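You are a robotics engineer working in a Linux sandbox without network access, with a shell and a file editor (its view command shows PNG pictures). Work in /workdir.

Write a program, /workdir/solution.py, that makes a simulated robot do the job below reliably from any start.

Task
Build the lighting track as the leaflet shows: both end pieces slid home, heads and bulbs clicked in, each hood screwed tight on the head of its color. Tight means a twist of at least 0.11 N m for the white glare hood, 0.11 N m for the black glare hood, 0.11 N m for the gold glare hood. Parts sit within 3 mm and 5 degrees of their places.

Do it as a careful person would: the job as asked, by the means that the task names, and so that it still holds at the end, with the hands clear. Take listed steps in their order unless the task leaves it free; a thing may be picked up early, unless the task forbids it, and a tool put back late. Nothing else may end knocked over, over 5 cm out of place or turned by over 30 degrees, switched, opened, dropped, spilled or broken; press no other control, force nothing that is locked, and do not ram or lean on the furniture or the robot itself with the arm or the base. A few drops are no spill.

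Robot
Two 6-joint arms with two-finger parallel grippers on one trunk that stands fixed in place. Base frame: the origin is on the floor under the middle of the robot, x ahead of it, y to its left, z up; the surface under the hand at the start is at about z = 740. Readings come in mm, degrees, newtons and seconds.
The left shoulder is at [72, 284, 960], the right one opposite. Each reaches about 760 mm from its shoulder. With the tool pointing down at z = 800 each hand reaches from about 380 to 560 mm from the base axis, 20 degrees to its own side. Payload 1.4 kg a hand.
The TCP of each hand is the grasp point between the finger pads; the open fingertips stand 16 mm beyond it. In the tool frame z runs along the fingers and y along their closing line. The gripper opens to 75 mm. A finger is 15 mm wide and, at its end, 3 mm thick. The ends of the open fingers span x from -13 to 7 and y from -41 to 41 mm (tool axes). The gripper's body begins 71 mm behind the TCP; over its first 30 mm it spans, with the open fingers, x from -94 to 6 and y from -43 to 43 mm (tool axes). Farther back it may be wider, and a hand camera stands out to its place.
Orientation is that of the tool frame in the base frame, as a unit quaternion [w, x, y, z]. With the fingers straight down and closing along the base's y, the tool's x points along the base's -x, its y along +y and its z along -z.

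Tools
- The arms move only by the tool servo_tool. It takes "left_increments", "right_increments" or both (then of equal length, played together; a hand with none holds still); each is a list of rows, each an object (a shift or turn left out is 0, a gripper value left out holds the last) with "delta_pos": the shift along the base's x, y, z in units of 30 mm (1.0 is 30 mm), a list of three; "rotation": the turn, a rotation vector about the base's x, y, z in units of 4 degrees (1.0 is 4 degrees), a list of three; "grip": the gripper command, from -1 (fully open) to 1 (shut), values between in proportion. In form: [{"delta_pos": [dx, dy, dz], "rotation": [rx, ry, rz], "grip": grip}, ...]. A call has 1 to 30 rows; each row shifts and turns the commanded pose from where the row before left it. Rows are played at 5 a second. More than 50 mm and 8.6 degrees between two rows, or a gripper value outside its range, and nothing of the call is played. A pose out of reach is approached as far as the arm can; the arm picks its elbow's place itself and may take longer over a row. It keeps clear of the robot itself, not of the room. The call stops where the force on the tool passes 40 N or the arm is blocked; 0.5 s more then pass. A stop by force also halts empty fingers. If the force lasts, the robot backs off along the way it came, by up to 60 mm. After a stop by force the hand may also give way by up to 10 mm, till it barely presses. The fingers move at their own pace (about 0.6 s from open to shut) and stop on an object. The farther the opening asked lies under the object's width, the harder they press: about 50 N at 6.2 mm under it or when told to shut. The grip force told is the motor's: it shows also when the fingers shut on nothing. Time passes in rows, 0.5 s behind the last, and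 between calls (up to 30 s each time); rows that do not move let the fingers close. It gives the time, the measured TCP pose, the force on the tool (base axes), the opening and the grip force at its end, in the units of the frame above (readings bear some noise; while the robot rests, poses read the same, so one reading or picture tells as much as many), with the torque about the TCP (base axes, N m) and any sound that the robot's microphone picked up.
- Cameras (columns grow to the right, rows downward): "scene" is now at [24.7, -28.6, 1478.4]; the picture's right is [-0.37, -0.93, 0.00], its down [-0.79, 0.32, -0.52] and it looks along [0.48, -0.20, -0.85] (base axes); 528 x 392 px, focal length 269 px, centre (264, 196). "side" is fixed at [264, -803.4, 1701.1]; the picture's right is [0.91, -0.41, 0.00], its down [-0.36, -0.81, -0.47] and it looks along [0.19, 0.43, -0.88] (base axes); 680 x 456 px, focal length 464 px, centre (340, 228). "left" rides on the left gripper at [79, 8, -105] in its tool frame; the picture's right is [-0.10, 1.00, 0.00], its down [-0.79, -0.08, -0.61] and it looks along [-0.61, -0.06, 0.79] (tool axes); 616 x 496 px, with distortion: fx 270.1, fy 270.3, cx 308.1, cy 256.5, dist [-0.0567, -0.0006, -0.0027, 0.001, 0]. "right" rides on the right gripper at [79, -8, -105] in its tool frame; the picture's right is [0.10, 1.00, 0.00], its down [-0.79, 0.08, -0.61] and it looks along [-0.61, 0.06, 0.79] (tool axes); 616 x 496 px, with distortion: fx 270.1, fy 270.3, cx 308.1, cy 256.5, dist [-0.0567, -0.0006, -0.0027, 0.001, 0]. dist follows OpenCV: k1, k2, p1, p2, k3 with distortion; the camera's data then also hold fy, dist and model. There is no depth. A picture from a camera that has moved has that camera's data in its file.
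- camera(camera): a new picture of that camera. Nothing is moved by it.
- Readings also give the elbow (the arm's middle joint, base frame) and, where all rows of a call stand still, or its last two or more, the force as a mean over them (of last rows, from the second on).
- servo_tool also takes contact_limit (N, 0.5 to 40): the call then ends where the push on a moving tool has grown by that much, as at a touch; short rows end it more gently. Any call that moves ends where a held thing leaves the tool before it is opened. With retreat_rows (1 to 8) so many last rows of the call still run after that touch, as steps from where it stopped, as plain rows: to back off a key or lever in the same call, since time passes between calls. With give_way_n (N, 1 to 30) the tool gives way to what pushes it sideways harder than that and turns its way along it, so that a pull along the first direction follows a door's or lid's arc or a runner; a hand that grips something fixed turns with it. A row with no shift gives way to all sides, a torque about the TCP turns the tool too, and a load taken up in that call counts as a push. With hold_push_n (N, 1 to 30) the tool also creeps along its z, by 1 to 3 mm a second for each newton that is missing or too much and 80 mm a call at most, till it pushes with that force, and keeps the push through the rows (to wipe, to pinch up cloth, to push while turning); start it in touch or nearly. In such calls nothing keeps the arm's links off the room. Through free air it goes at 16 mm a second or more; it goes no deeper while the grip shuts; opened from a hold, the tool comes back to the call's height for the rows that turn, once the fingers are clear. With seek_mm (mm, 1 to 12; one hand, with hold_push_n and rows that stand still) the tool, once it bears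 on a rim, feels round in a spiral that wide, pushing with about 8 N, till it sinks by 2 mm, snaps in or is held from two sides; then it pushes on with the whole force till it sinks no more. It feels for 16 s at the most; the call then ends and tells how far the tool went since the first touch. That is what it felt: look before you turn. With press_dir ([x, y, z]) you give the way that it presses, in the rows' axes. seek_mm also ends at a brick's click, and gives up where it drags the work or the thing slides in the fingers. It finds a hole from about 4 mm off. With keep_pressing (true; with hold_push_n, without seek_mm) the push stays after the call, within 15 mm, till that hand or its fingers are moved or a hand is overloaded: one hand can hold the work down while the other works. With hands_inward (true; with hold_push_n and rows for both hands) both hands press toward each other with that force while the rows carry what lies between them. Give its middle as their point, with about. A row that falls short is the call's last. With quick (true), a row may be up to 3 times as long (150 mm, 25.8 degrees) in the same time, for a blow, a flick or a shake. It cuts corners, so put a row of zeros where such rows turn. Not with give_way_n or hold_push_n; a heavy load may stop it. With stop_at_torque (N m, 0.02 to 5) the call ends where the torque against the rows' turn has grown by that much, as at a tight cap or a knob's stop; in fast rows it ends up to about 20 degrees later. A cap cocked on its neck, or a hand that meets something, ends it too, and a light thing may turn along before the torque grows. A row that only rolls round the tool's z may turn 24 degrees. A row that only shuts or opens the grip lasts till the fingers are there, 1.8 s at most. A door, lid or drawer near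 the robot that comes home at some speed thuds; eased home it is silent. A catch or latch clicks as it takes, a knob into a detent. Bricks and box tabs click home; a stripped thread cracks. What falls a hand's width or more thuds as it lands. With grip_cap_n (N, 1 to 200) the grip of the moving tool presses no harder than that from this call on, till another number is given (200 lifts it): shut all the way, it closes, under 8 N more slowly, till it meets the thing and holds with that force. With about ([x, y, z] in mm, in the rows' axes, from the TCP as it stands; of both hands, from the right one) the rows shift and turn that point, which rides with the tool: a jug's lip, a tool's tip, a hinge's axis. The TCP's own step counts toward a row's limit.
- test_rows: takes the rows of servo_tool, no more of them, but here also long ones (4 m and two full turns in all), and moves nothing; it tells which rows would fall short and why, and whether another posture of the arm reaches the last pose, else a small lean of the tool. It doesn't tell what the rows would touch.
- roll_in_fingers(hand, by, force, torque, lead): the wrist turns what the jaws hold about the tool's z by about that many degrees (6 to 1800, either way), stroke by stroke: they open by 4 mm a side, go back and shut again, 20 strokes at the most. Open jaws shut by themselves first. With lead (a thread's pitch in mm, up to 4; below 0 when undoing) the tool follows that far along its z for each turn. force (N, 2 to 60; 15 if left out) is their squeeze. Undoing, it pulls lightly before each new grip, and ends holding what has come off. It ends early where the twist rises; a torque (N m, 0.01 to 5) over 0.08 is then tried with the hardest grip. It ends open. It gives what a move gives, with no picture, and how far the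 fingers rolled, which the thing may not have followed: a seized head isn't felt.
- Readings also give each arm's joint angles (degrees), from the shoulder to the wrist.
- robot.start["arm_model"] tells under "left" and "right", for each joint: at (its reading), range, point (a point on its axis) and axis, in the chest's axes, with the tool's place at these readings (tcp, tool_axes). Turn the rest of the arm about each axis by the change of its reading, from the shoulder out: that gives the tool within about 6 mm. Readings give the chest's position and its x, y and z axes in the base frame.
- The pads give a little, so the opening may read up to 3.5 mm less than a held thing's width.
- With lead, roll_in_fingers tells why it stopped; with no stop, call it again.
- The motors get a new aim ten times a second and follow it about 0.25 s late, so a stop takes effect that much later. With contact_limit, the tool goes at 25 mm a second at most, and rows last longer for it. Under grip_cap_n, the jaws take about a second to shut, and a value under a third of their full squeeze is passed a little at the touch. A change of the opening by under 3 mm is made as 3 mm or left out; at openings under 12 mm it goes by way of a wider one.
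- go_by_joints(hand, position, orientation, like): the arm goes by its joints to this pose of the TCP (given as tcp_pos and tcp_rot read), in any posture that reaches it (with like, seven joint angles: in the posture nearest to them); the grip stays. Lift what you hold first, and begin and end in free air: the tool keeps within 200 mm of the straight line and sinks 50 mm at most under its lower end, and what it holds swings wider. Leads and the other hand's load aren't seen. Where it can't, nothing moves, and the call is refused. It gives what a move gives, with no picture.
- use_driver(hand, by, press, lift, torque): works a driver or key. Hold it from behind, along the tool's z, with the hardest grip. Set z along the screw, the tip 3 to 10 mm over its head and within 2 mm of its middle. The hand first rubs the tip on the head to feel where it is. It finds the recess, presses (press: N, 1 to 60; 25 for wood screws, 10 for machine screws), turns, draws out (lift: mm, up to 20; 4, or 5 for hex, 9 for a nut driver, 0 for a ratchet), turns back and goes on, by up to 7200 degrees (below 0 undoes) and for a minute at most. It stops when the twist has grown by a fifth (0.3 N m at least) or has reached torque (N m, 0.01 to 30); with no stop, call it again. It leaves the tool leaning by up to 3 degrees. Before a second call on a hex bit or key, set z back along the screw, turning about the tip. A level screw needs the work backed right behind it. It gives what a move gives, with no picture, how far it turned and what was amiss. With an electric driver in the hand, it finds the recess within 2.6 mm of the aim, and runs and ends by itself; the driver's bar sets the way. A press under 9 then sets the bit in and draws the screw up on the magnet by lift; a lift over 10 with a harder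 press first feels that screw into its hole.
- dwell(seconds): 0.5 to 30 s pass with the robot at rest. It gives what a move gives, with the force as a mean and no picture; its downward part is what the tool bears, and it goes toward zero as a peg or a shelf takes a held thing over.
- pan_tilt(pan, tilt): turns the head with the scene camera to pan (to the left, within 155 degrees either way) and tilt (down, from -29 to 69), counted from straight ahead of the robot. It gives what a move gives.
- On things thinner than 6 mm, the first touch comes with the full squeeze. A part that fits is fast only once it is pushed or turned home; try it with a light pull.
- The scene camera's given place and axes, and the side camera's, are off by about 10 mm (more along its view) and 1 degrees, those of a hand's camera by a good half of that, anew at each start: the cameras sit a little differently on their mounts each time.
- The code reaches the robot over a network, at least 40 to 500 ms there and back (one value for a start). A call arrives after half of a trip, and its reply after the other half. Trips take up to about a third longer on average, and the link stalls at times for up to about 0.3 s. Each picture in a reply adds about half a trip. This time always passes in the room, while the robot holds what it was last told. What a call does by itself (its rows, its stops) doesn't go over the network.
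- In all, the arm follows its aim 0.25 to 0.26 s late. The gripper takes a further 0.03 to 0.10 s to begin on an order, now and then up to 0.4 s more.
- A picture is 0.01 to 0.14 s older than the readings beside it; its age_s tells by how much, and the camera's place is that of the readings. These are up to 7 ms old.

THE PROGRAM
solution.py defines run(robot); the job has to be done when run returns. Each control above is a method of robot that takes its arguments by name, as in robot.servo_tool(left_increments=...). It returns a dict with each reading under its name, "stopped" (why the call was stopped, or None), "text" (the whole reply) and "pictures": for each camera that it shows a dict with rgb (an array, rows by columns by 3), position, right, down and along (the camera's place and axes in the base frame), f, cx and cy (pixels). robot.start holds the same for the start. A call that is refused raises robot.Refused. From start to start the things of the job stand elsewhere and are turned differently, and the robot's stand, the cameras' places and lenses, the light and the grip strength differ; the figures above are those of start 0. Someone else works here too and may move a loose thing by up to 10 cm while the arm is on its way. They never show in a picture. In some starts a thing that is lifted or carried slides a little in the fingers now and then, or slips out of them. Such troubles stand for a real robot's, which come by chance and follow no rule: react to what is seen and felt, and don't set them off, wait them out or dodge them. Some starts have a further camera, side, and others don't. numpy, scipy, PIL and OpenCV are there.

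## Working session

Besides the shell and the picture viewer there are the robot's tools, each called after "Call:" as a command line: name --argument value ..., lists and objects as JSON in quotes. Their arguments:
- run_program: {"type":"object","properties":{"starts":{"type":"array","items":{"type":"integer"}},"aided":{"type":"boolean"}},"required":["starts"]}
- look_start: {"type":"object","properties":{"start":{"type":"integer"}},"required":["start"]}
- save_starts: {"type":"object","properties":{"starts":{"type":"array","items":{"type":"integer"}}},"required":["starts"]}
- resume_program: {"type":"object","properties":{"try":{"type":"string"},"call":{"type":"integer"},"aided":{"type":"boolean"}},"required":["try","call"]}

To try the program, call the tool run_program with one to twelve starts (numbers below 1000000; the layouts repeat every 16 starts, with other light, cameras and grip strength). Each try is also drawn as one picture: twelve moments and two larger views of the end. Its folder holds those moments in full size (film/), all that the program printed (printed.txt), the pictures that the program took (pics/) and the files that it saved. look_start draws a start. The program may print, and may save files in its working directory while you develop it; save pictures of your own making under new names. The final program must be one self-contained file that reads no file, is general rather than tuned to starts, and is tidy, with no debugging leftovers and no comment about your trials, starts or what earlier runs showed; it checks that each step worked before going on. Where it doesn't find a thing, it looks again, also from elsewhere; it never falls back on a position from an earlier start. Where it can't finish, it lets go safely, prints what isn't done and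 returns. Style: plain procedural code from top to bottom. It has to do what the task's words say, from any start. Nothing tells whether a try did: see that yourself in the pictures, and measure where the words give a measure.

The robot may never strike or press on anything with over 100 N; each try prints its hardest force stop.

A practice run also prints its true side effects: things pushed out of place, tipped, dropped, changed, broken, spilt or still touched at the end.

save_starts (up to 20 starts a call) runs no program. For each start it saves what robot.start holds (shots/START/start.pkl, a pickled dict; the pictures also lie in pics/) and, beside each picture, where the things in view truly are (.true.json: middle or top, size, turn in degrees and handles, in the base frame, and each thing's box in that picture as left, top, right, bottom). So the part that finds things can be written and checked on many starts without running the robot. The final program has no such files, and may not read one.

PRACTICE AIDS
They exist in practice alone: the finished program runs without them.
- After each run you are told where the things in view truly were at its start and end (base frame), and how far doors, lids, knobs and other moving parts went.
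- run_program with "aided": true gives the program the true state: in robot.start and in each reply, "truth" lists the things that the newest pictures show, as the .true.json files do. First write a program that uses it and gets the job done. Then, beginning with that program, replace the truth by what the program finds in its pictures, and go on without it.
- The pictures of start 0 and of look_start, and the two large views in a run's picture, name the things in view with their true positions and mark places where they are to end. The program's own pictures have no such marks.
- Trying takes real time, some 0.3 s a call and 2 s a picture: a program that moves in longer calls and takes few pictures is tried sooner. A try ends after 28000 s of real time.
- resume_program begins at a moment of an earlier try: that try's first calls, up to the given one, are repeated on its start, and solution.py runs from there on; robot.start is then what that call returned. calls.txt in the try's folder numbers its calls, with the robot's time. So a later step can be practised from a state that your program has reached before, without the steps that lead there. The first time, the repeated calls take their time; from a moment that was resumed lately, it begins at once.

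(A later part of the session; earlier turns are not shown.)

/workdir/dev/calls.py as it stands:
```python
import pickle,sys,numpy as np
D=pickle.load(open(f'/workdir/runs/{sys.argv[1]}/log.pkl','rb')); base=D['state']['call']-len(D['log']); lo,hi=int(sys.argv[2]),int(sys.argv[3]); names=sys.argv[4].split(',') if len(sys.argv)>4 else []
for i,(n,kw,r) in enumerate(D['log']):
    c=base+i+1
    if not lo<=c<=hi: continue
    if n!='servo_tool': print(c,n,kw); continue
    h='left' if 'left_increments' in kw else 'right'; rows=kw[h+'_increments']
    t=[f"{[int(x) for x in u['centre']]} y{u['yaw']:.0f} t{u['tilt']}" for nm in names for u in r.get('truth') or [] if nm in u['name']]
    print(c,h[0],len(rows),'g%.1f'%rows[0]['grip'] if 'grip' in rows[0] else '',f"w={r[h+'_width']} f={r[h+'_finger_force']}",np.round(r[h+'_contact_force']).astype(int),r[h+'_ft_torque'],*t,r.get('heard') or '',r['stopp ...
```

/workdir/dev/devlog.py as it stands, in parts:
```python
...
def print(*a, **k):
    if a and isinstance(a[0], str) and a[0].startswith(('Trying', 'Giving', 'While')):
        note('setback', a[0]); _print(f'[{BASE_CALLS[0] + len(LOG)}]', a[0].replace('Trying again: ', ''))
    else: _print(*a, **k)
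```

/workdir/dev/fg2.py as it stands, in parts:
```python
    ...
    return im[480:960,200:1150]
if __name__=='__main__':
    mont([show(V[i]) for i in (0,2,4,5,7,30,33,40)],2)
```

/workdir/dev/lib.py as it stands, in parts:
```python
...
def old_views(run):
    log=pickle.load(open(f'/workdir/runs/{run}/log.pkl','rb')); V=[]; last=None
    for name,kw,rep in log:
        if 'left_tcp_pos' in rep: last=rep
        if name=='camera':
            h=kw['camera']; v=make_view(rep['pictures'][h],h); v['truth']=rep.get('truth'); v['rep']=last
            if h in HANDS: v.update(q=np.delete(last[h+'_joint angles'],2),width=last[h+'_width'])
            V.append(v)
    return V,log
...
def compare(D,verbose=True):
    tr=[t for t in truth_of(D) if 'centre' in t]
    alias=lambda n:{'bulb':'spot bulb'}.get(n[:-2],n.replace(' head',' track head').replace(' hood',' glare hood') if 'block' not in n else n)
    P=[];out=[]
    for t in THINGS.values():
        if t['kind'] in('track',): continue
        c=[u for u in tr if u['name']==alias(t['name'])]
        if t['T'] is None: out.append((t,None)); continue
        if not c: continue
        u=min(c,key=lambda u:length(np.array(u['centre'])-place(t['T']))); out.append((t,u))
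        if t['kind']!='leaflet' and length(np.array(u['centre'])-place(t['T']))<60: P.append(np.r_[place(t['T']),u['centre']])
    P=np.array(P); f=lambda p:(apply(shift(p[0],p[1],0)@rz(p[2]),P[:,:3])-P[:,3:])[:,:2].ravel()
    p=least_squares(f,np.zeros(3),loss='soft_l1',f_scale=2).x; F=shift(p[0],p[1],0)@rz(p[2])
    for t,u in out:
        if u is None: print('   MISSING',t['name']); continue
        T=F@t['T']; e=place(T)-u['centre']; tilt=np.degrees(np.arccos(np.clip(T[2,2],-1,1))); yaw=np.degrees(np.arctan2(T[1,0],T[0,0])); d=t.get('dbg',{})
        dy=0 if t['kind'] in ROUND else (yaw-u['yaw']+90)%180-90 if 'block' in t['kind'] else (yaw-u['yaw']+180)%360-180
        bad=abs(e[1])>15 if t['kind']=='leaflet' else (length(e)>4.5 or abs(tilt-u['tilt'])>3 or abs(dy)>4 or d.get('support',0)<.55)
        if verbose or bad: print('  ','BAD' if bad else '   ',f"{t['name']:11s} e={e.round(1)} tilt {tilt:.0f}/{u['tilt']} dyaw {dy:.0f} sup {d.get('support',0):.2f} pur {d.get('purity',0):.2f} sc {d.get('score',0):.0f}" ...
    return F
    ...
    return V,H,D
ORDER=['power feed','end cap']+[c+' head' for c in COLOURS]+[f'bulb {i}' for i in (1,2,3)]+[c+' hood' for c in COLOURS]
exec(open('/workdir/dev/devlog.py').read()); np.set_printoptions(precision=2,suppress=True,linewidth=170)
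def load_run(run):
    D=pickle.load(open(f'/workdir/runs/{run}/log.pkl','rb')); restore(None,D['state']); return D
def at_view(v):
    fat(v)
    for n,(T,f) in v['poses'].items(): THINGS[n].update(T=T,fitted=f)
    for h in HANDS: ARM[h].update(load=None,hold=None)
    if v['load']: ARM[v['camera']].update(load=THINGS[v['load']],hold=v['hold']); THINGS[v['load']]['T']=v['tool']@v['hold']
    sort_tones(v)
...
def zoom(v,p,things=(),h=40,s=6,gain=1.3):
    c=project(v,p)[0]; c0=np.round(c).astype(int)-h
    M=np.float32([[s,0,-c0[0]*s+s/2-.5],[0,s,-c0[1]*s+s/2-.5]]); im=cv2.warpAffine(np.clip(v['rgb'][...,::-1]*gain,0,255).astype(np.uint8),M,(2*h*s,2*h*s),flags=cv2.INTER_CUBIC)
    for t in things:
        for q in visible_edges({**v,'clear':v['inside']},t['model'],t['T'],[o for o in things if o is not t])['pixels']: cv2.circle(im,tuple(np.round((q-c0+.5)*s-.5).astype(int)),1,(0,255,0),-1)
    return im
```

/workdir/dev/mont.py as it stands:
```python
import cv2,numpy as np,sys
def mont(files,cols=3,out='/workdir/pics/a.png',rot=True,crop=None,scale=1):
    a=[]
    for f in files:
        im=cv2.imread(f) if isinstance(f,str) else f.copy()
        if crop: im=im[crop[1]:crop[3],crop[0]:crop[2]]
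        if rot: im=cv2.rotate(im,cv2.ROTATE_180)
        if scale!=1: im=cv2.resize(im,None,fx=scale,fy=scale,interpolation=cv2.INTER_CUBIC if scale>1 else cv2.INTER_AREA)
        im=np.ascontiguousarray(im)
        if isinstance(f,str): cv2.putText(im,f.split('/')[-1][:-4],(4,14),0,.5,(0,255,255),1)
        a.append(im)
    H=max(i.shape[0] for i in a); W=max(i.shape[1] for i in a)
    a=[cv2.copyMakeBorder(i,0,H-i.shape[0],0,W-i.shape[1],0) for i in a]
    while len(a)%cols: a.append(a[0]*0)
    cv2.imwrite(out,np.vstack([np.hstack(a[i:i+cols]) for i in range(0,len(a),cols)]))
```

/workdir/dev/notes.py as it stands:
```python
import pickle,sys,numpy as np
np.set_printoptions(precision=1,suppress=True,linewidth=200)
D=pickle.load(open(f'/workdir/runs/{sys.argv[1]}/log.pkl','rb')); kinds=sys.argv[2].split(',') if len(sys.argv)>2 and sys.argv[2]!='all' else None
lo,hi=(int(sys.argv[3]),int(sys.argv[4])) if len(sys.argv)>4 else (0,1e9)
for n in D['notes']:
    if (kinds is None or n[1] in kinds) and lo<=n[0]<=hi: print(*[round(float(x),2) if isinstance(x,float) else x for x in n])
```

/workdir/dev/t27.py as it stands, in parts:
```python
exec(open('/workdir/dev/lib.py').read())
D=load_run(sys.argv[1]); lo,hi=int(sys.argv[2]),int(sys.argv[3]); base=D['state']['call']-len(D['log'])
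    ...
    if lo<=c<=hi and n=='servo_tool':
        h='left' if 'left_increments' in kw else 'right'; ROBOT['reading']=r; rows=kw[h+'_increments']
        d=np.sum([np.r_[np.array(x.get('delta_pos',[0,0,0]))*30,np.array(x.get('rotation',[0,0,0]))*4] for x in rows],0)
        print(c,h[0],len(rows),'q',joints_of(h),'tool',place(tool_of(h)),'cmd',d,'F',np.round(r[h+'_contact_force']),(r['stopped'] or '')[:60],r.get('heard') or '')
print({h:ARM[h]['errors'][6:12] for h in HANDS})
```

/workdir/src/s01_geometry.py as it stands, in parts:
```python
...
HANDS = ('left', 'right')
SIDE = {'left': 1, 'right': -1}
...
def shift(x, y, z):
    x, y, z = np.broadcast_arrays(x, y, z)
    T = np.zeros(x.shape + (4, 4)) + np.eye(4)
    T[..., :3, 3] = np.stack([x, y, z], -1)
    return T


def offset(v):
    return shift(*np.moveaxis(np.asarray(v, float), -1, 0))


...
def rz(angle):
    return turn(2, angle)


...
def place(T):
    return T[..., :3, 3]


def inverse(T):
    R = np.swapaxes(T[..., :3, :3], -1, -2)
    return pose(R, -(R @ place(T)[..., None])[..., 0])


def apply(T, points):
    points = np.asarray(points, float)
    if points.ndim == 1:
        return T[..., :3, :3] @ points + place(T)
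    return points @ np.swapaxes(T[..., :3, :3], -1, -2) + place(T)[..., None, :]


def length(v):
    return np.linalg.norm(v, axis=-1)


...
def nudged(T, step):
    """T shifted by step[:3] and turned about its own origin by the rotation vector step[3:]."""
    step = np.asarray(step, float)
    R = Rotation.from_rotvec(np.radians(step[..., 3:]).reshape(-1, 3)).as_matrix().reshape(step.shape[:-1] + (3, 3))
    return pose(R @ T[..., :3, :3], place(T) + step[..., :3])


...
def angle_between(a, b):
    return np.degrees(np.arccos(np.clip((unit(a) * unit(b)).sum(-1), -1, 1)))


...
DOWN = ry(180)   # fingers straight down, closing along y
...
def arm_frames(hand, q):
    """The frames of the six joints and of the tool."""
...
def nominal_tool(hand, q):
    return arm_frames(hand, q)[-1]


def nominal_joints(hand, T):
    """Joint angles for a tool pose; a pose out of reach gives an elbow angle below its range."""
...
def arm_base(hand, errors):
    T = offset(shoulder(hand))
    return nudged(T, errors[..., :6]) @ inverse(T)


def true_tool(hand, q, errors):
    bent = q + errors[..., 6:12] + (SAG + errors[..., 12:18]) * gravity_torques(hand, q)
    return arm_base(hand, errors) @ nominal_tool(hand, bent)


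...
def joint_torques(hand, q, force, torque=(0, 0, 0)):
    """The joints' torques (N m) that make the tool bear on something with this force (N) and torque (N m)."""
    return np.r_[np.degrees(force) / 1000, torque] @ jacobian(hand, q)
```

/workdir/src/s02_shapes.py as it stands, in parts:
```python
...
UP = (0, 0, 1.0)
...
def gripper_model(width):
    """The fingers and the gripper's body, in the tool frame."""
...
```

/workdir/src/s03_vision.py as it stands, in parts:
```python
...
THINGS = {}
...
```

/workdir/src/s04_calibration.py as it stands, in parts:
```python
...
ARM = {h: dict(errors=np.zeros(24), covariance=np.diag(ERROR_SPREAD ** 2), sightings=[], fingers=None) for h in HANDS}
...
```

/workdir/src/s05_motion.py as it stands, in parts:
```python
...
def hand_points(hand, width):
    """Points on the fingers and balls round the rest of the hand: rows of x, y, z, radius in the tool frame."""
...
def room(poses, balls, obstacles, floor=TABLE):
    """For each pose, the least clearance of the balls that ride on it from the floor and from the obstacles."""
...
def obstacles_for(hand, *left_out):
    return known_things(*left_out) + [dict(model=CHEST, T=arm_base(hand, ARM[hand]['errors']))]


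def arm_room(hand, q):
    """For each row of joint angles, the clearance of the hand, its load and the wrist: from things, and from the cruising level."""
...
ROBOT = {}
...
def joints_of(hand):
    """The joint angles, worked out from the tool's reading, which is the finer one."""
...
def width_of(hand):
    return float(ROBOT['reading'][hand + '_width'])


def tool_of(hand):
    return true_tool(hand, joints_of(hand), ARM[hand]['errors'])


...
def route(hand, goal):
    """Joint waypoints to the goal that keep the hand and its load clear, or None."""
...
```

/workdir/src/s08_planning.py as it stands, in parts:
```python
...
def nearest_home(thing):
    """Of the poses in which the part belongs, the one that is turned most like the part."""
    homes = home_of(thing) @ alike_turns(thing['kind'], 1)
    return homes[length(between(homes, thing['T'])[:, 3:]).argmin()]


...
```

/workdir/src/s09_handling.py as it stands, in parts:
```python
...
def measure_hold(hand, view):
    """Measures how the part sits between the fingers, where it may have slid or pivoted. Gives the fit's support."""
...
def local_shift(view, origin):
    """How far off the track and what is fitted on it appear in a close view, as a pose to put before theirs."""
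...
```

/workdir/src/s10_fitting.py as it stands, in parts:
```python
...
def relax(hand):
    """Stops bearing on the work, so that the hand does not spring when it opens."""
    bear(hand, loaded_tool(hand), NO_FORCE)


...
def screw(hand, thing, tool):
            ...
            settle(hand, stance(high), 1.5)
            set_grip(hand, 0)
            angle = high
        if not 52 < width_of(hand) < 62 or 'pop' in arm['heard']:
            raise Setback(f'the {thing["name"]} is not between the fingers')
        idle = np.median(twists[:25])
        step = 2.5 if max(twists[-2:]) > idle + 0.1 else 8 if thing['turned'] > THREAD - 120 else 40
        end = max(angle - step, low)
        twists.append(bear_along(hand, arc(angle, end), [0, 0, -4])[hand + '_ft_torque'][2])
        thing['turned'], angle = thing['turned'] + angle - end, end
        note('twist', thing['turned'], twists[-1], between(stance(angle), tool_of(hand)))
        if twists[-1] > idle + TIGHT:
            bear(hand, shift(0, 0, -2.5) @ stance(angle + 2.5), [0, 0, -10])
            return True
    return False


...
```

```bash
cd /workdir; export OMP_NUM_THREADS=1; cat > dev/t29.py <<'E'
# errors of the estimated pose of the held part relative to its home, against the truth
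exec(open('/workdir/dev/lib.py').read())
np.set_printoptions(precision=1,sign=' ')
def tname(n): return 'spot bulb' if n.startswith('bulb') and 'block' not in n else n.replace(' head',' track head').replace(' hood',' glare hood')
for run in sys.argv[2:]:
    D=load_run(run); final={}
    for _,_,r in D['log']:
        for t in r.get('truth') or []: final[t['name']]=t
    fe,ca=[np.array(final[n]['centre']) for n in ('power feed','end cap')]
    yaw=np.degrees(np.arctan2(-(fe-ca)[0],(fe-ca)[1])); TT=offset((fe*193.1+ca*210.2)/403.3*[1,1,0]+[0,0,740])@rz(yaw)
    F=TT@inverse(THINGS['track']['T'])
    for v in D['views']:
        if not v['load'] or sys.argv[1] not in v['load']: continue
        at_view(v); th=THINGS[v['load']]; home=nearest_home(th); h=v['camera']
        if length(place(home)-place(th['T']))>75: continue
        sup=measure_hold(h,v); C=local_shift(v,place(home)); T=F@inverse(C)@th['T']
        u=min([u for u in v['truth'] if u['name']==tname(th['name'])],key=lambda u:length(np.array(u['centre'])-place(T)))
        e=place(T)-u['centre']; y=np.degrees(np.arctan2(T[1,0],T[0,0]))
        print(run[4:],v['call'],h[0],th['name'],'sup %.2f'%sup,'err',e,'dyaw %.0f'%((y-u['yaw']+90)%180-90),'tilt %.0f/%d'%(angle_between(T[:3,2],UP),u['tilt']),'shift',apply(C,place(home))-place(home),'up %.0f'%(place(T)[2]-place(home)[2]))
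E
python dev/t29.py head 026_start3 026_start0 026_start6 026_start2
```

```text
start3 142 l white head sup 0.82 err [ 1.4 -0.2  0.1] dyaw 0 tilt 1/1 shift [-1.4 -1.5  0.7] up 34
start3 148 l white head sup 0.81 err [ 1.2 -0.2  0.1] dyaw -0 tilt 1/2 shift [-1.5 -1.8  0.8] up 19
start3 151 l white head sup 0.82 err [ 1.4  0.2 -0.1] dyaw -0 tilt 0/1 shift [-1.4 -2.2  1.2] up 19
start3 200 l black head sup 0.74 err [ 1.6  0.5  0.3] dyaw -0 tilt 1/0 shift [ 0.2 -0.4  0.8] up 37
start3 205 l black head sup 0.71 err [ 1.8  0.2 -0.2] dyaw -0 tilt 0/1 shift [-1.  -1.3  0.7] up 21
start3 239 l gold head sup 0.82 err [ 2.2 -1.5  3.2] dyaw 6 tilt 2/3 shift [ 1.3  1.1 -0.2] up 34
start3 245 l gold head sup 0.87 err [ 1.1 -1.   2.5] dyaw 7 tilt 1/1 shift [ 0.1  0.3  0.1] up 24
start3 250 l gold head sup 0.87 err [ 1.3 -1.3  2.8] dyaw 9 tilt 0/1 shift [-0.4 -1.1  1. ] up 19
start3 262 l gold head sup 0.79 err [ 1.2 -0.9  2.8] dyaw 9 tilt 2/3 shift [ 0.6  0.2  0.8] up 17
start3 268 l gold head sup 0.79 err [ 1.8 -0.1  3.2] dyaw 8 tilt 0/2 shift [ 1.  -0.1  1. ] up 18
start3 284 l gold head sup 0.86 err [ 1.1 -0.4  2.5] dyaw 9 tilt 1/1 shift [ 0.4 -0.2  1.2] up 15
start3 300 l gold head sup 0.82 err [ 1.3 -1.1  2.6] dyaw 9 tilt 1/2 shift [ 0.6 -0.2  1.1] up 14
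start3 316 l gold head sup 0.86 err [ 1.3 -0.5  2.5] dyaw 9 tilt 1/1 shift [ 1.1  0.1  1.1] up 15
start3 326 l gold head sup 0.86 err [ 1.2 -1.6  2.8] dyaw 8 tilt 1/1 shift [ 0.  -0.6  0.9] up 14
start3 338 l gold head sup 0.84 err [ 0.4 -1.1  1.8] dyaw 8 tilt 1/2 shift [ 0.1 -0.7  0.9] up 16
start3 354 l gold head sup 0.86 err [ 1.6 -0.8  2.6] dyaw 7 tilt 1/1 shift [ 0.9  0.3  0.7] up 15
start3 366 l gold head sup 0.87 err [ 1.4 -0.9  2.2] dyaw 8 tilt 1/1 shift [ 1.2  0.1  0.9] up 15
start3 369 l gold head sup 0.86 err [ 1.8 -1.2  1.6] dyaw 6 tilt 1/1 shift [ 1.3  0.1  1. ] up 61
start3 412 r gold head sup 0.84 err [ 1.1  0.1 -0.2] dyaw 0 tilt 2/1 shift [-0.3  0.6 -0.1] up 40
start3 417 r gold head sup 0.82 err [ 0.5 -0.1  0.1] dyaw 0 tilt 0/1 shift [-0.1  0.9  0.6] up 19
start0 153 r white head sup 0.81 err [ 0.3  0.3  0.4] dyaw 0 tilt 1/0 shift [-0.1 -0.2  0.9] up 34
start0 158 r white head sup 0.83 err [ 0.3  0.1 -0.5] dyaw -0 tilt 0/1 shift [-0.2 -0.   1.6] up 20
start0 208 r black head sup 0.76 err [ 1.9 -0.2  0.5] dyaw -1 tilt 1/0 shift [-0.5 -0.1  0.5] up 35
start0 214 r black head sup 0.81 err [ 1.6 -0.7 -0.1] dyaw -1 tilt 0/1 shift [-0.1  0.8  0.7] up 20
start0 266 r gold head sup 0.89 err [ 1.1 -1.3  1. ] dyaw -1 tilt 0/0 shift [-0.8 -0.1  1.6] up 35
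start0 272 r gold head sup 0.91 err [ 0.7  0.4  3.4] dyaw -1 tilt 0/1 shift [-0.3  0.1 -0.4] up 21
start0 278 r gold head sup 0.88 err [ 2.   0.1  3.2] dyaw -1 tilt 1/2 shift [-0.8  0.6 -0.5] up 20
start0 286 r gold head sup 0.89 err [ 1.1 -0.4  3.4] dyaw -0 tilt 3/3 shift [-0.2  0.5 -0.7] up 18
start0 296 r gold head sup 0.88 err [ 2.1 -0.1  2.5] dyaw -1 tilt 2/3 shift [-0.8  0.   0.7] up 19
start0 308 r gold head sup 0.88 err [ 1.2 -1.   3.9] dyaw 0 tilt 1/2 shift [-0.3  0.3 -0.6] up 22
start6 150 r white head sup 0.75 err [-0.2  1.4  0.7] dyaw 1 tilt 0/0 shift [-1.4 -0.1  2.2] up 36
start6 154 r white head sup 0.80 err [ 0.7  0.4  0.6] dyaw 0 tilt 1/0 shift [-0.6 -0.4  0.5] up 22
start6 157 r white head sup 0.75 err [ 0.6  0.3  0.4] dyaw -1 tilt 0/0 shift [ 0.7 -1.1  1.4] up 18
start6 161 r white head sup 0.80 err [ 0.1 -0.  -0.1] dyaw -1 tilt 0/1 shift [-0.8 -0.   1.9] up 20
start6 164 r white head sup 0.80 err [ 0.8  0.8  0.2] dyaw -0 tilt 0/1 shift [-1.4  0.4  1. ] up 21
start6 172 r white head sup 0.76 err [ 0.4  0.7  0.4] dyaw 0 tilt 1/1 shift [-1.5  0.2  1.5] up 17
start2 204 l white head sup 0.75 err [-0.2 -0.6  0.2] dyaw -0 tilt 1/0 shift [-0.1 -1.3  0. ] up 37
start2 207 l white head sup 0.76 err [-0.4 -2.1  0.9] dyaw 0 tilt 0/1 shift [ 0.5 -1.8 -0.1] up 20
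start2 271 r black head sup 0.80 err [ 0.9 -0.7  0.7] dyaw 0 tilt 2/1 shift [-0.6 -0.5  0.5] up 38
start2 273 r black head sup 0.78 err [ 0.7 -0.9  0.3] dyaw -0 tilt 0/1 shift [-1.2 -0.6  1.1] up 19
start2 289 r black head sup 0.77 err [ 1.  -0.9  1.2] dyaw 0 tilt 1/1 shift [-0.5 -0.1  1.6] up 17
start2 352 r gold head sup 0.89 err [ 0.7 -1.8 -0.7] dyaw -0 tilt 1/1 shift [-1.5  0.4  1.2] up 35
start2 357 r gold head sup 0.86 err [ 1.  -1.7  0.5] dyaw -1 tilt 1/0 shift [-0.6 -0.1  1. ] up 20
```

```bash
cd /workdir; export OMP_NUM_THREADS=1; cat > dev/t30.py <<'E'
exec(open('/workdir/dev/lib.py').read())
ims=[]
for run,call in eval(sys.argv[1]):
    D=load_run(run); v=[v for v in D['views'] if v['call']<=call][-1]; at_view(v); h=v['camera']; th=THINGS[v['load']]; measure_hold(h,v)
    fing=dict(model=gripper_model(v['width']),T=v['tool'])
    for things in ([],[th,fing]):
        ims.append(cv2.rotate(zoom(v,place(th['T']),things,h=95,s=3,gain=1.3),cv2.ROTATE_180))
mont(ims,2,rot=False)
E
python dev/t30.py "[('026_start3',250),('026_start0',272)]"
```

```text
(no output)
```

View /workdir/pics/a.png

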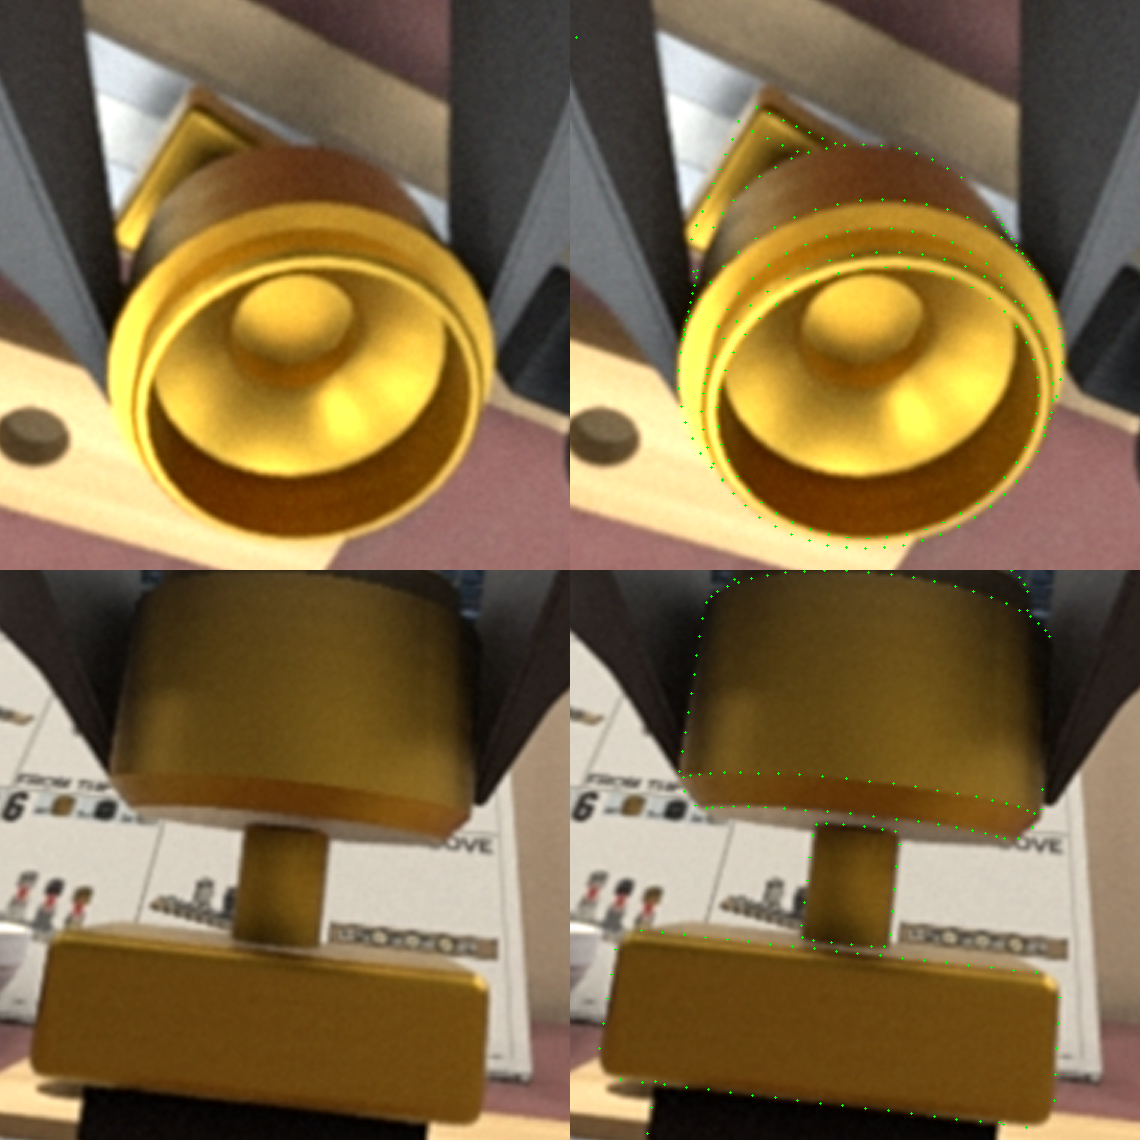

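```bash
cd /workdir; export OMP_NUM_THREADS=1; python dev/calls.py 026_start6 164 192 "white track" | cut -c1-130; python dev/calls.py 026_start0 308 330 "gold track" | cut -c1-130
```

```text
164 camera {'camera': 'right'}
165 r 5  w=57.3 f=57.7 [-3 -5  0] [-0.03, 0.02, 0.04] [460, 80, 827] y90 t1  
166 r 5  w=57.3 f=57.8 [0 1 1] [-0.1, 0.08, 0.06] [459, 79, 819] y90 t0  
167 r 5  w=57.3 f=57.0 [ 0 -1 -5] [-0.03, 0.02, 0.09] [460, 79, 820] y90 t1  
168 r 5  w=57.3 f=57.9 [1 0 2] [-0.07, 0.11, 0.06] [461, 80, 819] y90 t1  
169 r 5  w=57.3 f=57.9 [-1 -2  2] [-0.12, 0.09, 0.04] [461, 80, 815] y90 t1  
170 r 5  w=57.3 f=57.8 [-1 -2  6] [-0.01, 0.0, 0.02] [460, 79, 814] y90 t1  
171 r 5  w=57.3 f=57.5 [ 1  1 -6] [0.03, -0.06, 0.05] [462, 81, 823] y90 t1  
172 camera {'camera': 'right'}
173 r 5  w=57.3 f=58.1 [-3 -4 -2] [0.01, -0.04, 0.07] [463, 82, 826] y90 t0  
174 r 5  w=57.3 f=58.1 [0 0 1] [-0.05, 0.05, 0.03] [461, 81, 821] y90 t0  
175 r 5  w=57.3 f=57.6 [ 3  5 -4] [0.01, 0.0, 0.04] [461, 81, 821] y90 t0  
176 r 5  w=57.3 f=57.9 [ 1 -1  1] [-0.1, 0.04, 0.06] [460, 80, 818] y90 t0  
177 r 5  w=57.3 f=58.0 [0 0 2] [-0.09, 0.12, 0.06] [461, 80, 815] y90 t0  
178 r 5  w=57.3 f=57.6 [ 0 -1  8] [-0.09, 0.06, 0.03] [461, 81, 813] y90 t0  
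179 r 5  w=57.3 f=58.0 [-1 -2  7] [-0.12, 0.22, 0.05] [461, 81, 813] y90 t0  
180 r 5  w=57.3 f=57.4 [-1 -1  3] [0.09, -0.14, 0.0] [461, 80, 811] y90 t1  
181 r 5  w=57.3 f=58.2 [2 3 6] [0.05, -0.07, 0.02] [460, 80, 811] y90 t1  
182 r 5  w=57.3 f=57.9 [5 5 6] [0.07, -0.26, 0.01] [460, 80, 811] y90 t1  
183 r 5  w=57.3 f=58.1 [2 2 9] [0.25, -0.41, -0.02] [460, 80, 811] y90 t2  
184 r 5  w=57.3 f=58.1 [ 4  3 11] [0.3, -0.41, 0.06] [460, 79, 810] y89 t2  
185 r 5  w=57.3 f=57.8 [ 3  2 15] [0.28, -0.37, -0.02] [460, 79, 809] y89 t2  
186 r 5  w=57.3 f=57.6 [ 3  2 18] [0.24, -0.44, -0.03] [459, 78, 809] y90 t3  
187 r 5  w=57.3 f=57.7 [ 3  2 18] [0.13, -0.45, -0.03] [459, 78, 807] y90 t4  
188 r 5  w=57.3 f=57.7 [-3 -2 10] [-0.25, 0.21, -0.04] [459, 78, 808] y90 t4  stopped in row 5 (right hand): the arm was blocked; 
189 r 9  w=57.3 f=57.6 [-2 -1 11] [-0.14, 0.22, -0.02] [461, 80, 805] y90 t0 snap stopped in row 9 (right hand): the force on the 
190 r 5  w=57.3 f=57.4 [-5 -5 10] [0.05, 0.18, 0.02] [461, 80, 805] y90 t0  
191 r 1 g-1.0 w=74.5 f=0.0 [-1  0  1] [0.05, -0.07, -0.03] [461, 80, 806] y90 t0  
192 r 10  w=74.5 f=0.1 [ 2  2 -3] [0.02, -0.03, 0.13] [461, 80, 806] y90 t0  
308 camera {'camera': 'right'}
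309 r 5  w=57.4 f=48.9 [-4  0  1] [0.02, 0.02, 0.08] [461, -388, 821] y91 t1  
310 r 5  w=57.4 f=48.5 [-10   4   6] [-0.09, 0.26, -0.12] [462, -389, 816] y90 t0  
311 r 5  w=57.4 f=48.9 [ 0  0 -6] [0.05, -0.11, -0.01] [462, -389, 820] y90 t1  
312 r 5  w=57.4 f=49.3 [0 0 2] [0.04, 0.09, 0.01] [462, -389, 816] y90 t1  
313 r 5  w=57.4 f=48.6 [ 2  0 -6] [0.0, -0.08, 0.0] [461, -390, 822] y90 t1  
314 r 5  w=57.4 f=49.0 [-1  0  3] [0.05, 0.08, -0.07] [461, -390, 816] y90 t1  
315 r 5  w=57.4 f=48.5 [ 1 -1 -6] [0.0, -0.08, -0.03] [460, -389, 819] y90 t0  
316 r 5  w=57.4 f=48.4 [-1  1  2] [0.09, 0.07, 0.01] [461, -389, 815] y90 t0  
317 r 5  w=57.4 f=48.7 [ 0  1 -6] [-0.05, -0.11, -0.04] [461, -389, 819] y90 t0  
318 r 5  w=57.4 f=49.0 [-5  2  4] [0.04, 0.14, 0.01] [461, -389, 815] y90 t0  
319 r 5  w=57.4 f=49.0 [-5  1  6] [0.05, 0.29, 0.02] [461, -390, 814] y90 t0  
320 r 5  w=57.4 f=48.8 [-2  0  7] [0.03, 0.06, -0.04] [461, -390, 811] y90 t0  
321 r 5  w=57.4 f=48.2 [-6  0 11] [0.04, 0.42, -0.02] [461, -389, 810] y90 t0  
322 r 5  w=57.4 f=48.7 [-2  0 11] [0.03, 0.19, -0.06] [461, -389, 810] y90 t0  
323 r 5  w=57.4 f=48.4 [1 0 9] [0.01, -0.07, -0.03] [461, -389, 810] y90 t0  
324 r 5  w=57.4 f=48.7 [6 0 4] [-0.04, -0.42, -0.05] [461, -389, 810] y90 t1  
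325 r 5  w=57.4 f=48.6 [4 0 7] [-0.03, -0.41, 0.07] [460, -389, 810] y90 t1  
326 r 5  w=57.4 f=48.7 [ 6  0 12] [0.0, -0.37, -0.03] [460, -389, 810] y90 t1  
327 r 5  w=57.4 f=49.0 [ 1 -1 16] [-0.01, -0.38, 0.04] [460, -389, 809] y91 t2  
328 r 5  w=57.4 f=48.5 [ 3 -1 18] [-0.01, -0.46, 0.04] [460, -389, 809] y91 t2  
329 r 5  w=57.4 f=48.5 [-4  2 25] [0.12, 0.06, -0.04] [460, -389, 806] y90 t2 snap 
330 r 7  w=57.4 f=49.1 [-5 -1  8] [0.22, 0.39, 0.14] [460, -389, 806] y90 t1  
```

```bash
cd /workdir; export OMP_NUM_THREADS=1; cat > dev/t31.py <<'E'
# replay the commanded pose; compare lag with the measured joint torques
exec(open('/workdir/dev/lib.py').read())
def replay(D):
    cmd={}; out=[]; base=D['state']['call']-len(D['log']); prev=None
    for i,(n,kw,r) in enumerate(D['log']):
        if 'left_tcp_pos' not in r: continue
        ROBOT['reading']=r
        for h in HANDS:
            rows=kw.get(h+'_increments')
            if rows and h in cmd:
                for x in rows: cmd[h]=nudged(cmd[h],np.r_[np.array(x.get('delta_pos',[0,0,0]))*30,np.array(x.get('rotation',[0,0,0]))*4])
            q=joints_of(h)
            if h not in cmd and not rows or (rows and r['stopped']): cmd[h]=nominal_tool(h,q)
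            if rows and h in cmd:
                out.append((base+i+1,h,q,nominal_joints(h,cmd[h])-q,joint_torques(h,q,-np.array(r[h+'_contact_force']),-np.array(r[h+'_ft_torque']))))
    return out
if __name__=='__main__':
    for run in sys.argv[1:]:
        D=load_run(run); R=replay(D); calls={n[0] for n in D['notes'] if n[1] in('press','slide')}
        for h in HANDS:
            L=np.array([x[3] for x in R if x[0] in calls and x[1]==h]); T=np.array([x[4] for x in R if x[0] in calls and x[1]==h])
            if len(L)<5: continue
            fits=[np.polyfit(L[:,j],T[:,j],1) for j in range(6)]
            print(run[4:],h[0],len(L),'K',np.round([f[0] for f in fits],3),'off',np.round([f[1] for f in fits],2),'rms',np.round([np.std(T[:,j]-np.polyval(fits[j],L[:,j])) for j in range(6)],2),'maxlag',abs(L).max(0).round(1))
        if run.endswith('6'):
            for x in R:
                if 178<=x[0]<=189: print(x[0],x[3].round(2),x[4].round(2))
E
python dev/t31.py 026_start0 026_start1 026_start2 026_start3 026_start14 026_start6
```

```text
start0 r 70 K [4.29 2.   0.77 0.2  0.21 0.04] off [-0.74  5.45  2.29  0.06 -0.05  0.01] rms [1.08 1.89 1.82 0.58 0.14 0.09] maxlag [ 1.3  1.9  3.1 19.1 16.   1.1]
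start1 l 8 K [ 7.13  1.69 -1.05  0.27  0.2  -0.07] off [ 1.45  7.16  5.25  0.43  0.04 -0.02] rms [0.51 1.21 1.69 1.11 0.06 0.21] maxlag [ 1.1  0.6  3.3 10.6 21.9  0.9]
start1 r 8 K [ 5.98  5.44 -3.01 -0.57  0.21 -0.31] off [-0.32  0.97  2.87  0.34  0.11  0.21] rms [0.38 1.05 1.47 0.8  0.05 0.13] maxlag [ 1.5  0.7  0.7  1.7 19.   0.7]
start2 l 14 K [6.53 1.64 3.19 0.21 0.18 0.11] off [ 0.51  3.69  3.73 -0.17 -0.29  0.02] rms [0.43 1.27 1.17 0.66 0.1  0.12] maxlag [ 1.1  1.5  1.2 12.3 19.7  1.2]
start2 r 22 K [ 5.19  2.77 -0.4   0.2   0.19  0.25] off [ 0.83  1.9   1.96  0.01 -0.04  0.08] rms [1.58 1.82 2.   0.63 0.15 0.1 ] maxlag [ 0.8  2.4  2.4  8.  21.1  0.4]
start3 l 21 K [6.74 3.28 1.93 0.18 0.2  0.08] off [-1.7   1.75  1.43  0.02 -0.08  0.01] rms [1.03 0.9  1.02 0.48 0.16 0.09] maxlag [ 1.2  0.8  0.7  5.6 21.7  0.9]
start3 r 14 K [ 7.8   3.35  2.88  0.34  0.19 -0.24] off [ 0.51  2.25 -0.08 -0.17 -0.12  0.22] rms [0.49 1.94 1.47 0.5  0.16 0.11] maxlag [ 0.7  0.6  1.5  6.2 16.9  0.7]
start14 l 20 K [ 7.2   1.41 -0.47  0.14  0.21  0.26] off [-2.79  4.32  3.78  0.26  0.03  0.07] rms [0.58 1.09 1.45 0.68 0.12 0.12] maxlag [ 1.4  1.   1.8 16.5 21.8  1.8]
start14 r 8 K [ 6.06  5.15  7.55  0.37  0.2  -0.13] off [ 0.76  0.83 -2.27  0.17 -0.1   0.14] rms [0.36 0.91 1.79 0.81 0.11 0.12] maxlag [ 1.1  0.3  0.4 12.5 17.3  1.1]
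start6 l 8 K [ 7.13 -0.16  0.58  0.06  0.2   0.35] off [-1.52  4.03  0.87 -0.67  0.08  0.02] rms [0.45 0.6  0.63 0.36 0.05 0.04] maxlag [ 1.3  0.6  1.   2.9 17.8  0.5]
start6 r 23 K [6.24 3.43 4.49 0.2  0.19 0.06] off [-1.43  2.65  2.11  0.18 -0.07 -0.01] rms [1.43 1.33 0.99 0.43 0.13 0.09] maxlag [ 1.7  1.7  1.3 20.5 21.9  1.1]
178 [ 0.4   0.57 -0.31  3.65  0.3   0.47] [ 0.37  3.93  2.36  0.97 -0.3   0.11]
179 [0.48 0.19 0.02 1.57 0.39 0.16] [ 0.17  3.26  1.7   0.58 -0.16  0.07]
180 [ 0.54  0.26 -0.02  4.78  0.07  0.18] [ 0.01  1.66  0.95  0.49 -0.11  0.  ]
181 [ 0.4   0.56  0.18  7.22 -0.32  0.23] [-0.36  3.88  3.48  1.7   0.03 -0.05]
182 [ 0.52  0.63  0.23  9.94 -0.7   0.21] [-0.25  4.35  4.78  2.47 -0.01 -0.03]
183 [ 0.57  0.96  0.43 12.29 -0.91  0.07] [-0.13  5.33  4.57  2.41 -0.17 -0.07]
184 [ 0.47  1.02  0.63 14.68 -1.15  0.08] [ 0.16  6.69  5.96  3.11 -0.21 -0.04]
185 [ 0.47  1.16  1.16 16.11 -1.63 -0.06] [ 0.36  8.67  6.96  3.5  -0.42 -0.07]
186 [ 0.6   1.55  1.07 18.62 -1.91  0.02] [ 0.1  10.26  8.04  4.01 -0.45 -0.04]
187 [ 0.5   1.74  1.35 20.49 -2.09  0.34] [ 0.44 10.42  8.18  4.03 -0.62  0.07]
188 [ 0. -0.  0.  0.  0.  0.] [-0.38  4.66  2.2   0.79 -0.19  0.08]
189 [0. 0. 0. 0. 0. 0.] [-0.03  4.98  2.77  1.11 -0.22  0.03]
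```

```bash
cd /workdir; export OMP_NUM_THREADS=1; python dev/calls.py 026_start14 58 92 "power feed" | cut -c1-130;  python dev/notes.py 026_start14 slide 58 92; python dev/calls.py 026_start6 107 119 "end cap" | cut -c1-130; python dev/notes.py 026_start6 slide 107 119
```

```text
58 l 5  w=35.0 f=59.1 [0 0 1] [0.03, -0.05, 0.02] [411, 354, 766] y-91 t2  
59 camera {'camera': 'left'}
60 l 5  w=35.0 f=58.8 [ 1  1 11] [-0.37, -0.1, -0.04] [410, 353, 765] y-90 t1  
61 l 5  w=35.0 f=58.8 [-2  4 10] [-0.11, -0.04, -0.03] [411, 345, 765] y-90 t1  
62 l 5  w=35.0 f=58.3 [2 4 9] [-0.15, 0.0, -0.01] [411, 340, 765] y-90 t1  
63 l 5  w=35.0 f=59.4 [ 3  4 11] [-0.02, 0.02, 0.02] [411, 338, 765] y-90 t0  
64 l 5  w=35.0 f=58.9 [ 2  5 10] [0.42, 0.03, 0.01] [411, 337, 765] y-90 t0  
65 l 5  w=35.0 f=58.9 [ 2  6 14] [0.66, 0.09, -0.04] [411, 331, 765] y-90 t0  
66 l 5  w=35.0 f=58.7 [-3 11 10] [0.73, 0.02, 0.07] [411, 330, 765] y-90 t0  
67 l 5  w=35.0 f=58.4 [-3 14 13] [0.8, -0.1, -0.04] [411, 330, 765] y-90 t0  
68 l 5  w=35.0 f=58.9 [ 0 18 13] [0.79, -0.07, -0.02] [411, 330, 765] y-90 t0  
69 l 8  w=35.0 f=58.3 [-4  0  0] [-0.01, -0.08, 0.0] [411, 333, 766] y-90 t2  
70 l 1 g-0.4 w=52.1 f=0.1 [0 0 0] [0.03, 0.01, -0.04] [412, 334, 765] y-91 t0  
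71 l 10  w=52.1 f=0.2 [ 0 -1 -3] [-0.03, 0.0, 0.0] [412, 334, 765] y-91 t0  
72 camera {'camera': 'left'}
73 l 1 g-0.4 w=52.1 f=0.1 [ 1  0 -3] [-0.03, -0.05, 0.03] [412, 334, 765] y-91 t0  
74 l 30  w=52.1 f=0.0 [2 0 2] [0.04, 0.02, -0.05] [412, 334, 765] y-91 t0  
75 l 1  w=52.1 f=0.0 [ 1 -1  2] [0.04, 0.04, -0.04] [412, 334, 765] y-91 t0  
76 camera {'camera': 'left'}
77 l 8  w=52.1 f=0.0 [-1  1  2] [-0.05, 0.01, -0.06] [412, 334, 765] y-91 t0  
78 camera {'camera': 'left'}
79 l 7  w=52.1 f=0.0 [0 0 3] [0.02, 0.06, 0.04] [412, 334, 765] y-91 t0  
80 l 5  w=52.1 f=0.0 [-1 -1  0] [0.0, 0.01, 0.03] [412, 334, 765] y-91 t0  
81 l 1 g1.0 w=35.3 f=59.2 [4 1 0] [-0.02, 0.05, 0.01] [412, 333, 765] y-92 t0  
82 camera {'camera': 'left'}
83 l 5  w=35.3 f=59.0 [-2  7  8] [0.81, -0.03, -0.18] [412, 331, 765] y-91 t1  
84 l 5  w=35.0 f=59.3 [-2 12 13] [0.91, -0.07, -0.09] [412, 330, 765] y-90 t1  
85 l 5  w=35.0 f=58.9 [ 0 17 12] [0.94, 0.1, -0.04] [411, 330, 765] y-90 t1  
86 l 5  w=35.0 f=59.2 [-2 21 10] [0.92, 0.07, -0.14] [411, 330, 765] y-90 t1  
87 l 7  w=35.0 f=58.8 [-3  0  2] [-0.13, -0.08, -0.05] [411, 330, 765] y-90 t0  
88 l 1 g-0.4 w=52.1 f=0.2 [-1  0  1] [-0.09, -0.04, 0.0] [411, 330, 765] y-90 t0  
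89 l 10  w=52.1 f=0.0 [ 0 -1 -3] [0.03, -0.03, -0.07] [411, 330, 765] y-90 t0  
90 camera {'camera': 'left'}
91 l 1 g-0.4 w=52.1 f=0.1 [ 1  1 -3] [0.02, -0.01, -0.04] [411, 330, 765] y-90 t0  
92 l 16  w=52.1 f=0.1 [-4  5  1] [0.01, 0.06, 0.0] [411, 330, 765] y-90 t0  
61 slide 3 [ 1.7 14.2  1.3  2.8 -0.  -0.1]
62 slide 4 [ 1.8  9.6  1.5  2.7 -0.1  0. ]
63 slide 5 [ 1.1  7.4  0.8  2.4 -0.1 -0.1]
64 slide 7 [ 1.2  7.7  1.3  2.4 -0.1 -0.1]
65 slide 10 [ 0.6  2.7  0.8  1.2 -0.2 -0.3]
66 slide 14 [ 1.5  2.8  1.5  1.4 -0.2 -0.4]
67 slide 18 [ 2.2  3.5  1.7  1.7 -0.2 -0.4]
68 slide 22 [ 2.5  4.7  2.9  2.2 -0.1 -0.5]
83 slide 10 [-0.8  1.3  0.2  1.  -0.1 -1.9]
84 slide 14 [-0.1  2.  -0.5  1.   0.3 -1.7]
85 slide 18 [-1.1  2.7 -0.9  1.5  0.3 -1.1]
86 slide 22 [-0.8  3.6 -1.1  1.8  0.3 -1.1]
107 r 5  w=35.1 f=57.7 [ 2 -1 13] [-0.02, 0.04, 0.01] [461, -246, 765] y-89 t0  
108 r 5  w=35.1 f=58.0 [ 2 -5 14] [0.1, 0.0, -0.03] [461, -245, 765] y-89 t1  
109 r 5  w=35.1 f=57.6 [ 4 -4 14] [-0.09, -0.07, 0.0] [461, -241, 765] y-89 t0  
110 r 5  w=35.1 f=57.8 [ 4 -4 13] [-0.16, 0.05, 0.04] [461, -237, 765] y-89 t0  
111 r 5  w=35.1 f=57.7 [ 3 -5 13] [-0.43, -0.02, 0.02] [461, -232, 765] y-89 t1  
112 r 5  w=35.1 f=57.9 [-2 -9 14] [-0.82, -0.1, 0.03] [461, -231, 765] y-89 t1  
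113 r 5  w=35.1 f=57.3 [  4 -10  14] [-0.9, -0.04, 0.0] [461, -230, 765] y-89 t1  
114 r 5  w=35.1 f=57.8 [  0 -14  13] [-0.92, -0.25, -0.06] [461, -223, 765] y-89 t1  
115 r 5  w=35.1 f=58.0 [  0 -18  14] [-0.98, -0.27, -0.17] [461, -223, 765] y-90 t1  
116 r 8  w=35.1 f=57.7 [-4 -1  4] [0.11, 0.0, -0.05] [461, -224, 765] y-89 t1  
117 r 1 g-0.4 w=51.9 f=0.1 [0 0 1] [0.05, 0.06, -0.05] [461, -225, 765] y-89 t0  
118 r 10  w=51.9 f=0.1 [ 5  0 -2] [-0.06, -0.06, 0.03] [461, -225, 765] y-89 t0  
119 camera {'camera': 'right'}
108 slide 3 [  1.3 -18.9   0.2  -4.6  -0.3   0.2]
109 slide 4 [  2.1 -15.8   0.7  -4.5  -0.5  -0. ]
110 slide 5 [  0.9 -12.8   0.7  -4.4  -0.6   0.3]
111 slide 7 [ 0.8 -7.9  1.  -3.3 -0.4  0.3]
112 slide 10 [ 1.2 -9.   1.1 -3.6 -0.6  0.3]
113 slide 14 [ 1.2 -8.6  1.4 -3.8 -0.6  0.4]
114 slide 18 [ 1.7 -2.8  1.1 -1.9 -0.4  0.1]
115 slide 22 [ 1.6 -4.1  1.9 -2.4 -0.7 -0.1]
```

```bash
cd /workdir; export OMP_NUM_THREADS=1
cat > dev/t32.py <<'E'
exec(open('/workdir/dev/lib.py').read())
def at_call(D,call):
    base=D['state']['call']-len(D['log'])
    ROBOT['reading']=[r for _,_,r in D['log'][:call-base] if 'left_tcp_pos' in r][-1]
    at_view([v for v in D['views'] if v['call']<=call][-1])
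def who(h,q):
    arm=ARM[h]; T=true_tool(h,q,arm['errors'])[None]; out=[]
    for o in obstacles_for(h,arm['load']):
        a=room(T,hand_points(h,width_of(h)),[o],0)[0]; b=room((arm_base(h,arm['errors'])@arm_frames(h,q)[3])[None],np.array([[0,0,0,45.0],[0,0,-60,40]]),[o],0)[0]
        if min(a,b)<30: out.append(f"{o.get('name','chest')} {a:.0f}/{b:.0f}")
    return out
if __name__=='__main__':
    for run,call in eval(sys.argv[1]):
        D=load_run(run); at_call(D,call)
        for h in HANDS:
            q=joints_of(h); goal=nominal_joints(h, shift(150, 580 * SIDE[h], 1010) @ rz(72 * SIDE[h]) @ DOWN)
            print(run,call,h,q.round(),place(tool_of(h)).round(),arm_room(h,q[None]),who(h,q),'route',route(h,goal) is not None)
E
python dev/t32.py "[('026_start6',194),('026_start2',241),('026_start2',325),('026_start0',251)]"; python dev/notes.py 026_start2 leg,setback | cut -c1-150 | awk '{printf "%s; ", $0}' | sed 's/Trying again: //g'
```

```text
026_start6 194 left [-72.  15.  79.  87.  90.  -0.] [ 136.  589. 1008.] [[40. 40.]] [] route True
026_start6 194 right [ 48.  29. 110. -13. 105.  10.] [427.  68. 866.] [[16.76 40.  ]] ['white head 17/40'] route False
026_start2 241 left [-73.  15.  80.  84.  90.  -1.] [ 134.  597. 1009.] [[40. 40.]] [] route True
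026_start2 241 right [ 16.  76.  27.  80.  58. 106.] [530. -37. 831.] [[15.26 -8.15]] [] route True
026_start2 325 left [-72.  16.  80.  85.  90.  -0.] [ 134.  596. 1006.] [[40. 40.]] [] route True
026_start2 325 right [-72.  15.  81.  84.  90.  -0.] [ 144. -565. 1009.] [[40. 40.]] [] route True
026_start0 251 left [-72.  15.  81.  84.  91.   0.] [ 136.  571. 1004.] [[40. 40.]] [] route True
026_start0 251 right [-72.  15.  81.  84.  90.   0.] [ 137. -580. 1006.] [[40. 40.]] [] route True
39 leg white head left 5.01 True 5.31; 58 leg power feed left 17.16 True 45.0; 74 setback the power feed is not where it was.; 79 leg power feed left 9.55 True 45.0; 99 leg power feed left 0.98 False 0.0; 151 leg end cap right 2.21 False 15.0; 188 leg white head left 2.49 False 9.0; 229 leg black head right 3.99 False 31.21; 241 setback no clear way.; 243 setback no clear way.; 246 setback no clear way.; 248 setback no clear way.; 250 setback no clear way.; 260 leg black head right 1.42 False 29.0; 302 leg gold head left 9.04 True 22.85; 323 leg gold head right 1.36 False 39.0; 325 setback no clear way.; 325 leg gold head right 2.71 False 45.31; 326 setback no clear way.; 326 leg gold head right 2.71 False 45.31; 339 setback the fingers missed the gold head.; 339 leg gold head right 4.36 False 39.05; 371 leg bulb 1 right 0.43 False 20.0; 413 leg white hood right 5.89 True 30.0; 434 leg white hood left 5.0 True 0.0; 457 leg white hood left 5.0 True 0.0; 473 leg white hood left 5.0 True 0.0; 489 leg white hood left 5.0 True 0.0; 506 leg white hood left 5.0 True 0.0; 523 leg white hood left 5.0 True 0.0; 543 leg white hood left 5.0 True 0.0; 559 leg white hood left 5.0 True 0.0; 576 leg white hood left 5.0 True 0.0; 597 leg white hood left 5.0 True 0.0; 613 leg white hood left 5.0 True 0.0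; 631 setback Giving up: the bulb 2 could not be fitted.; 
```

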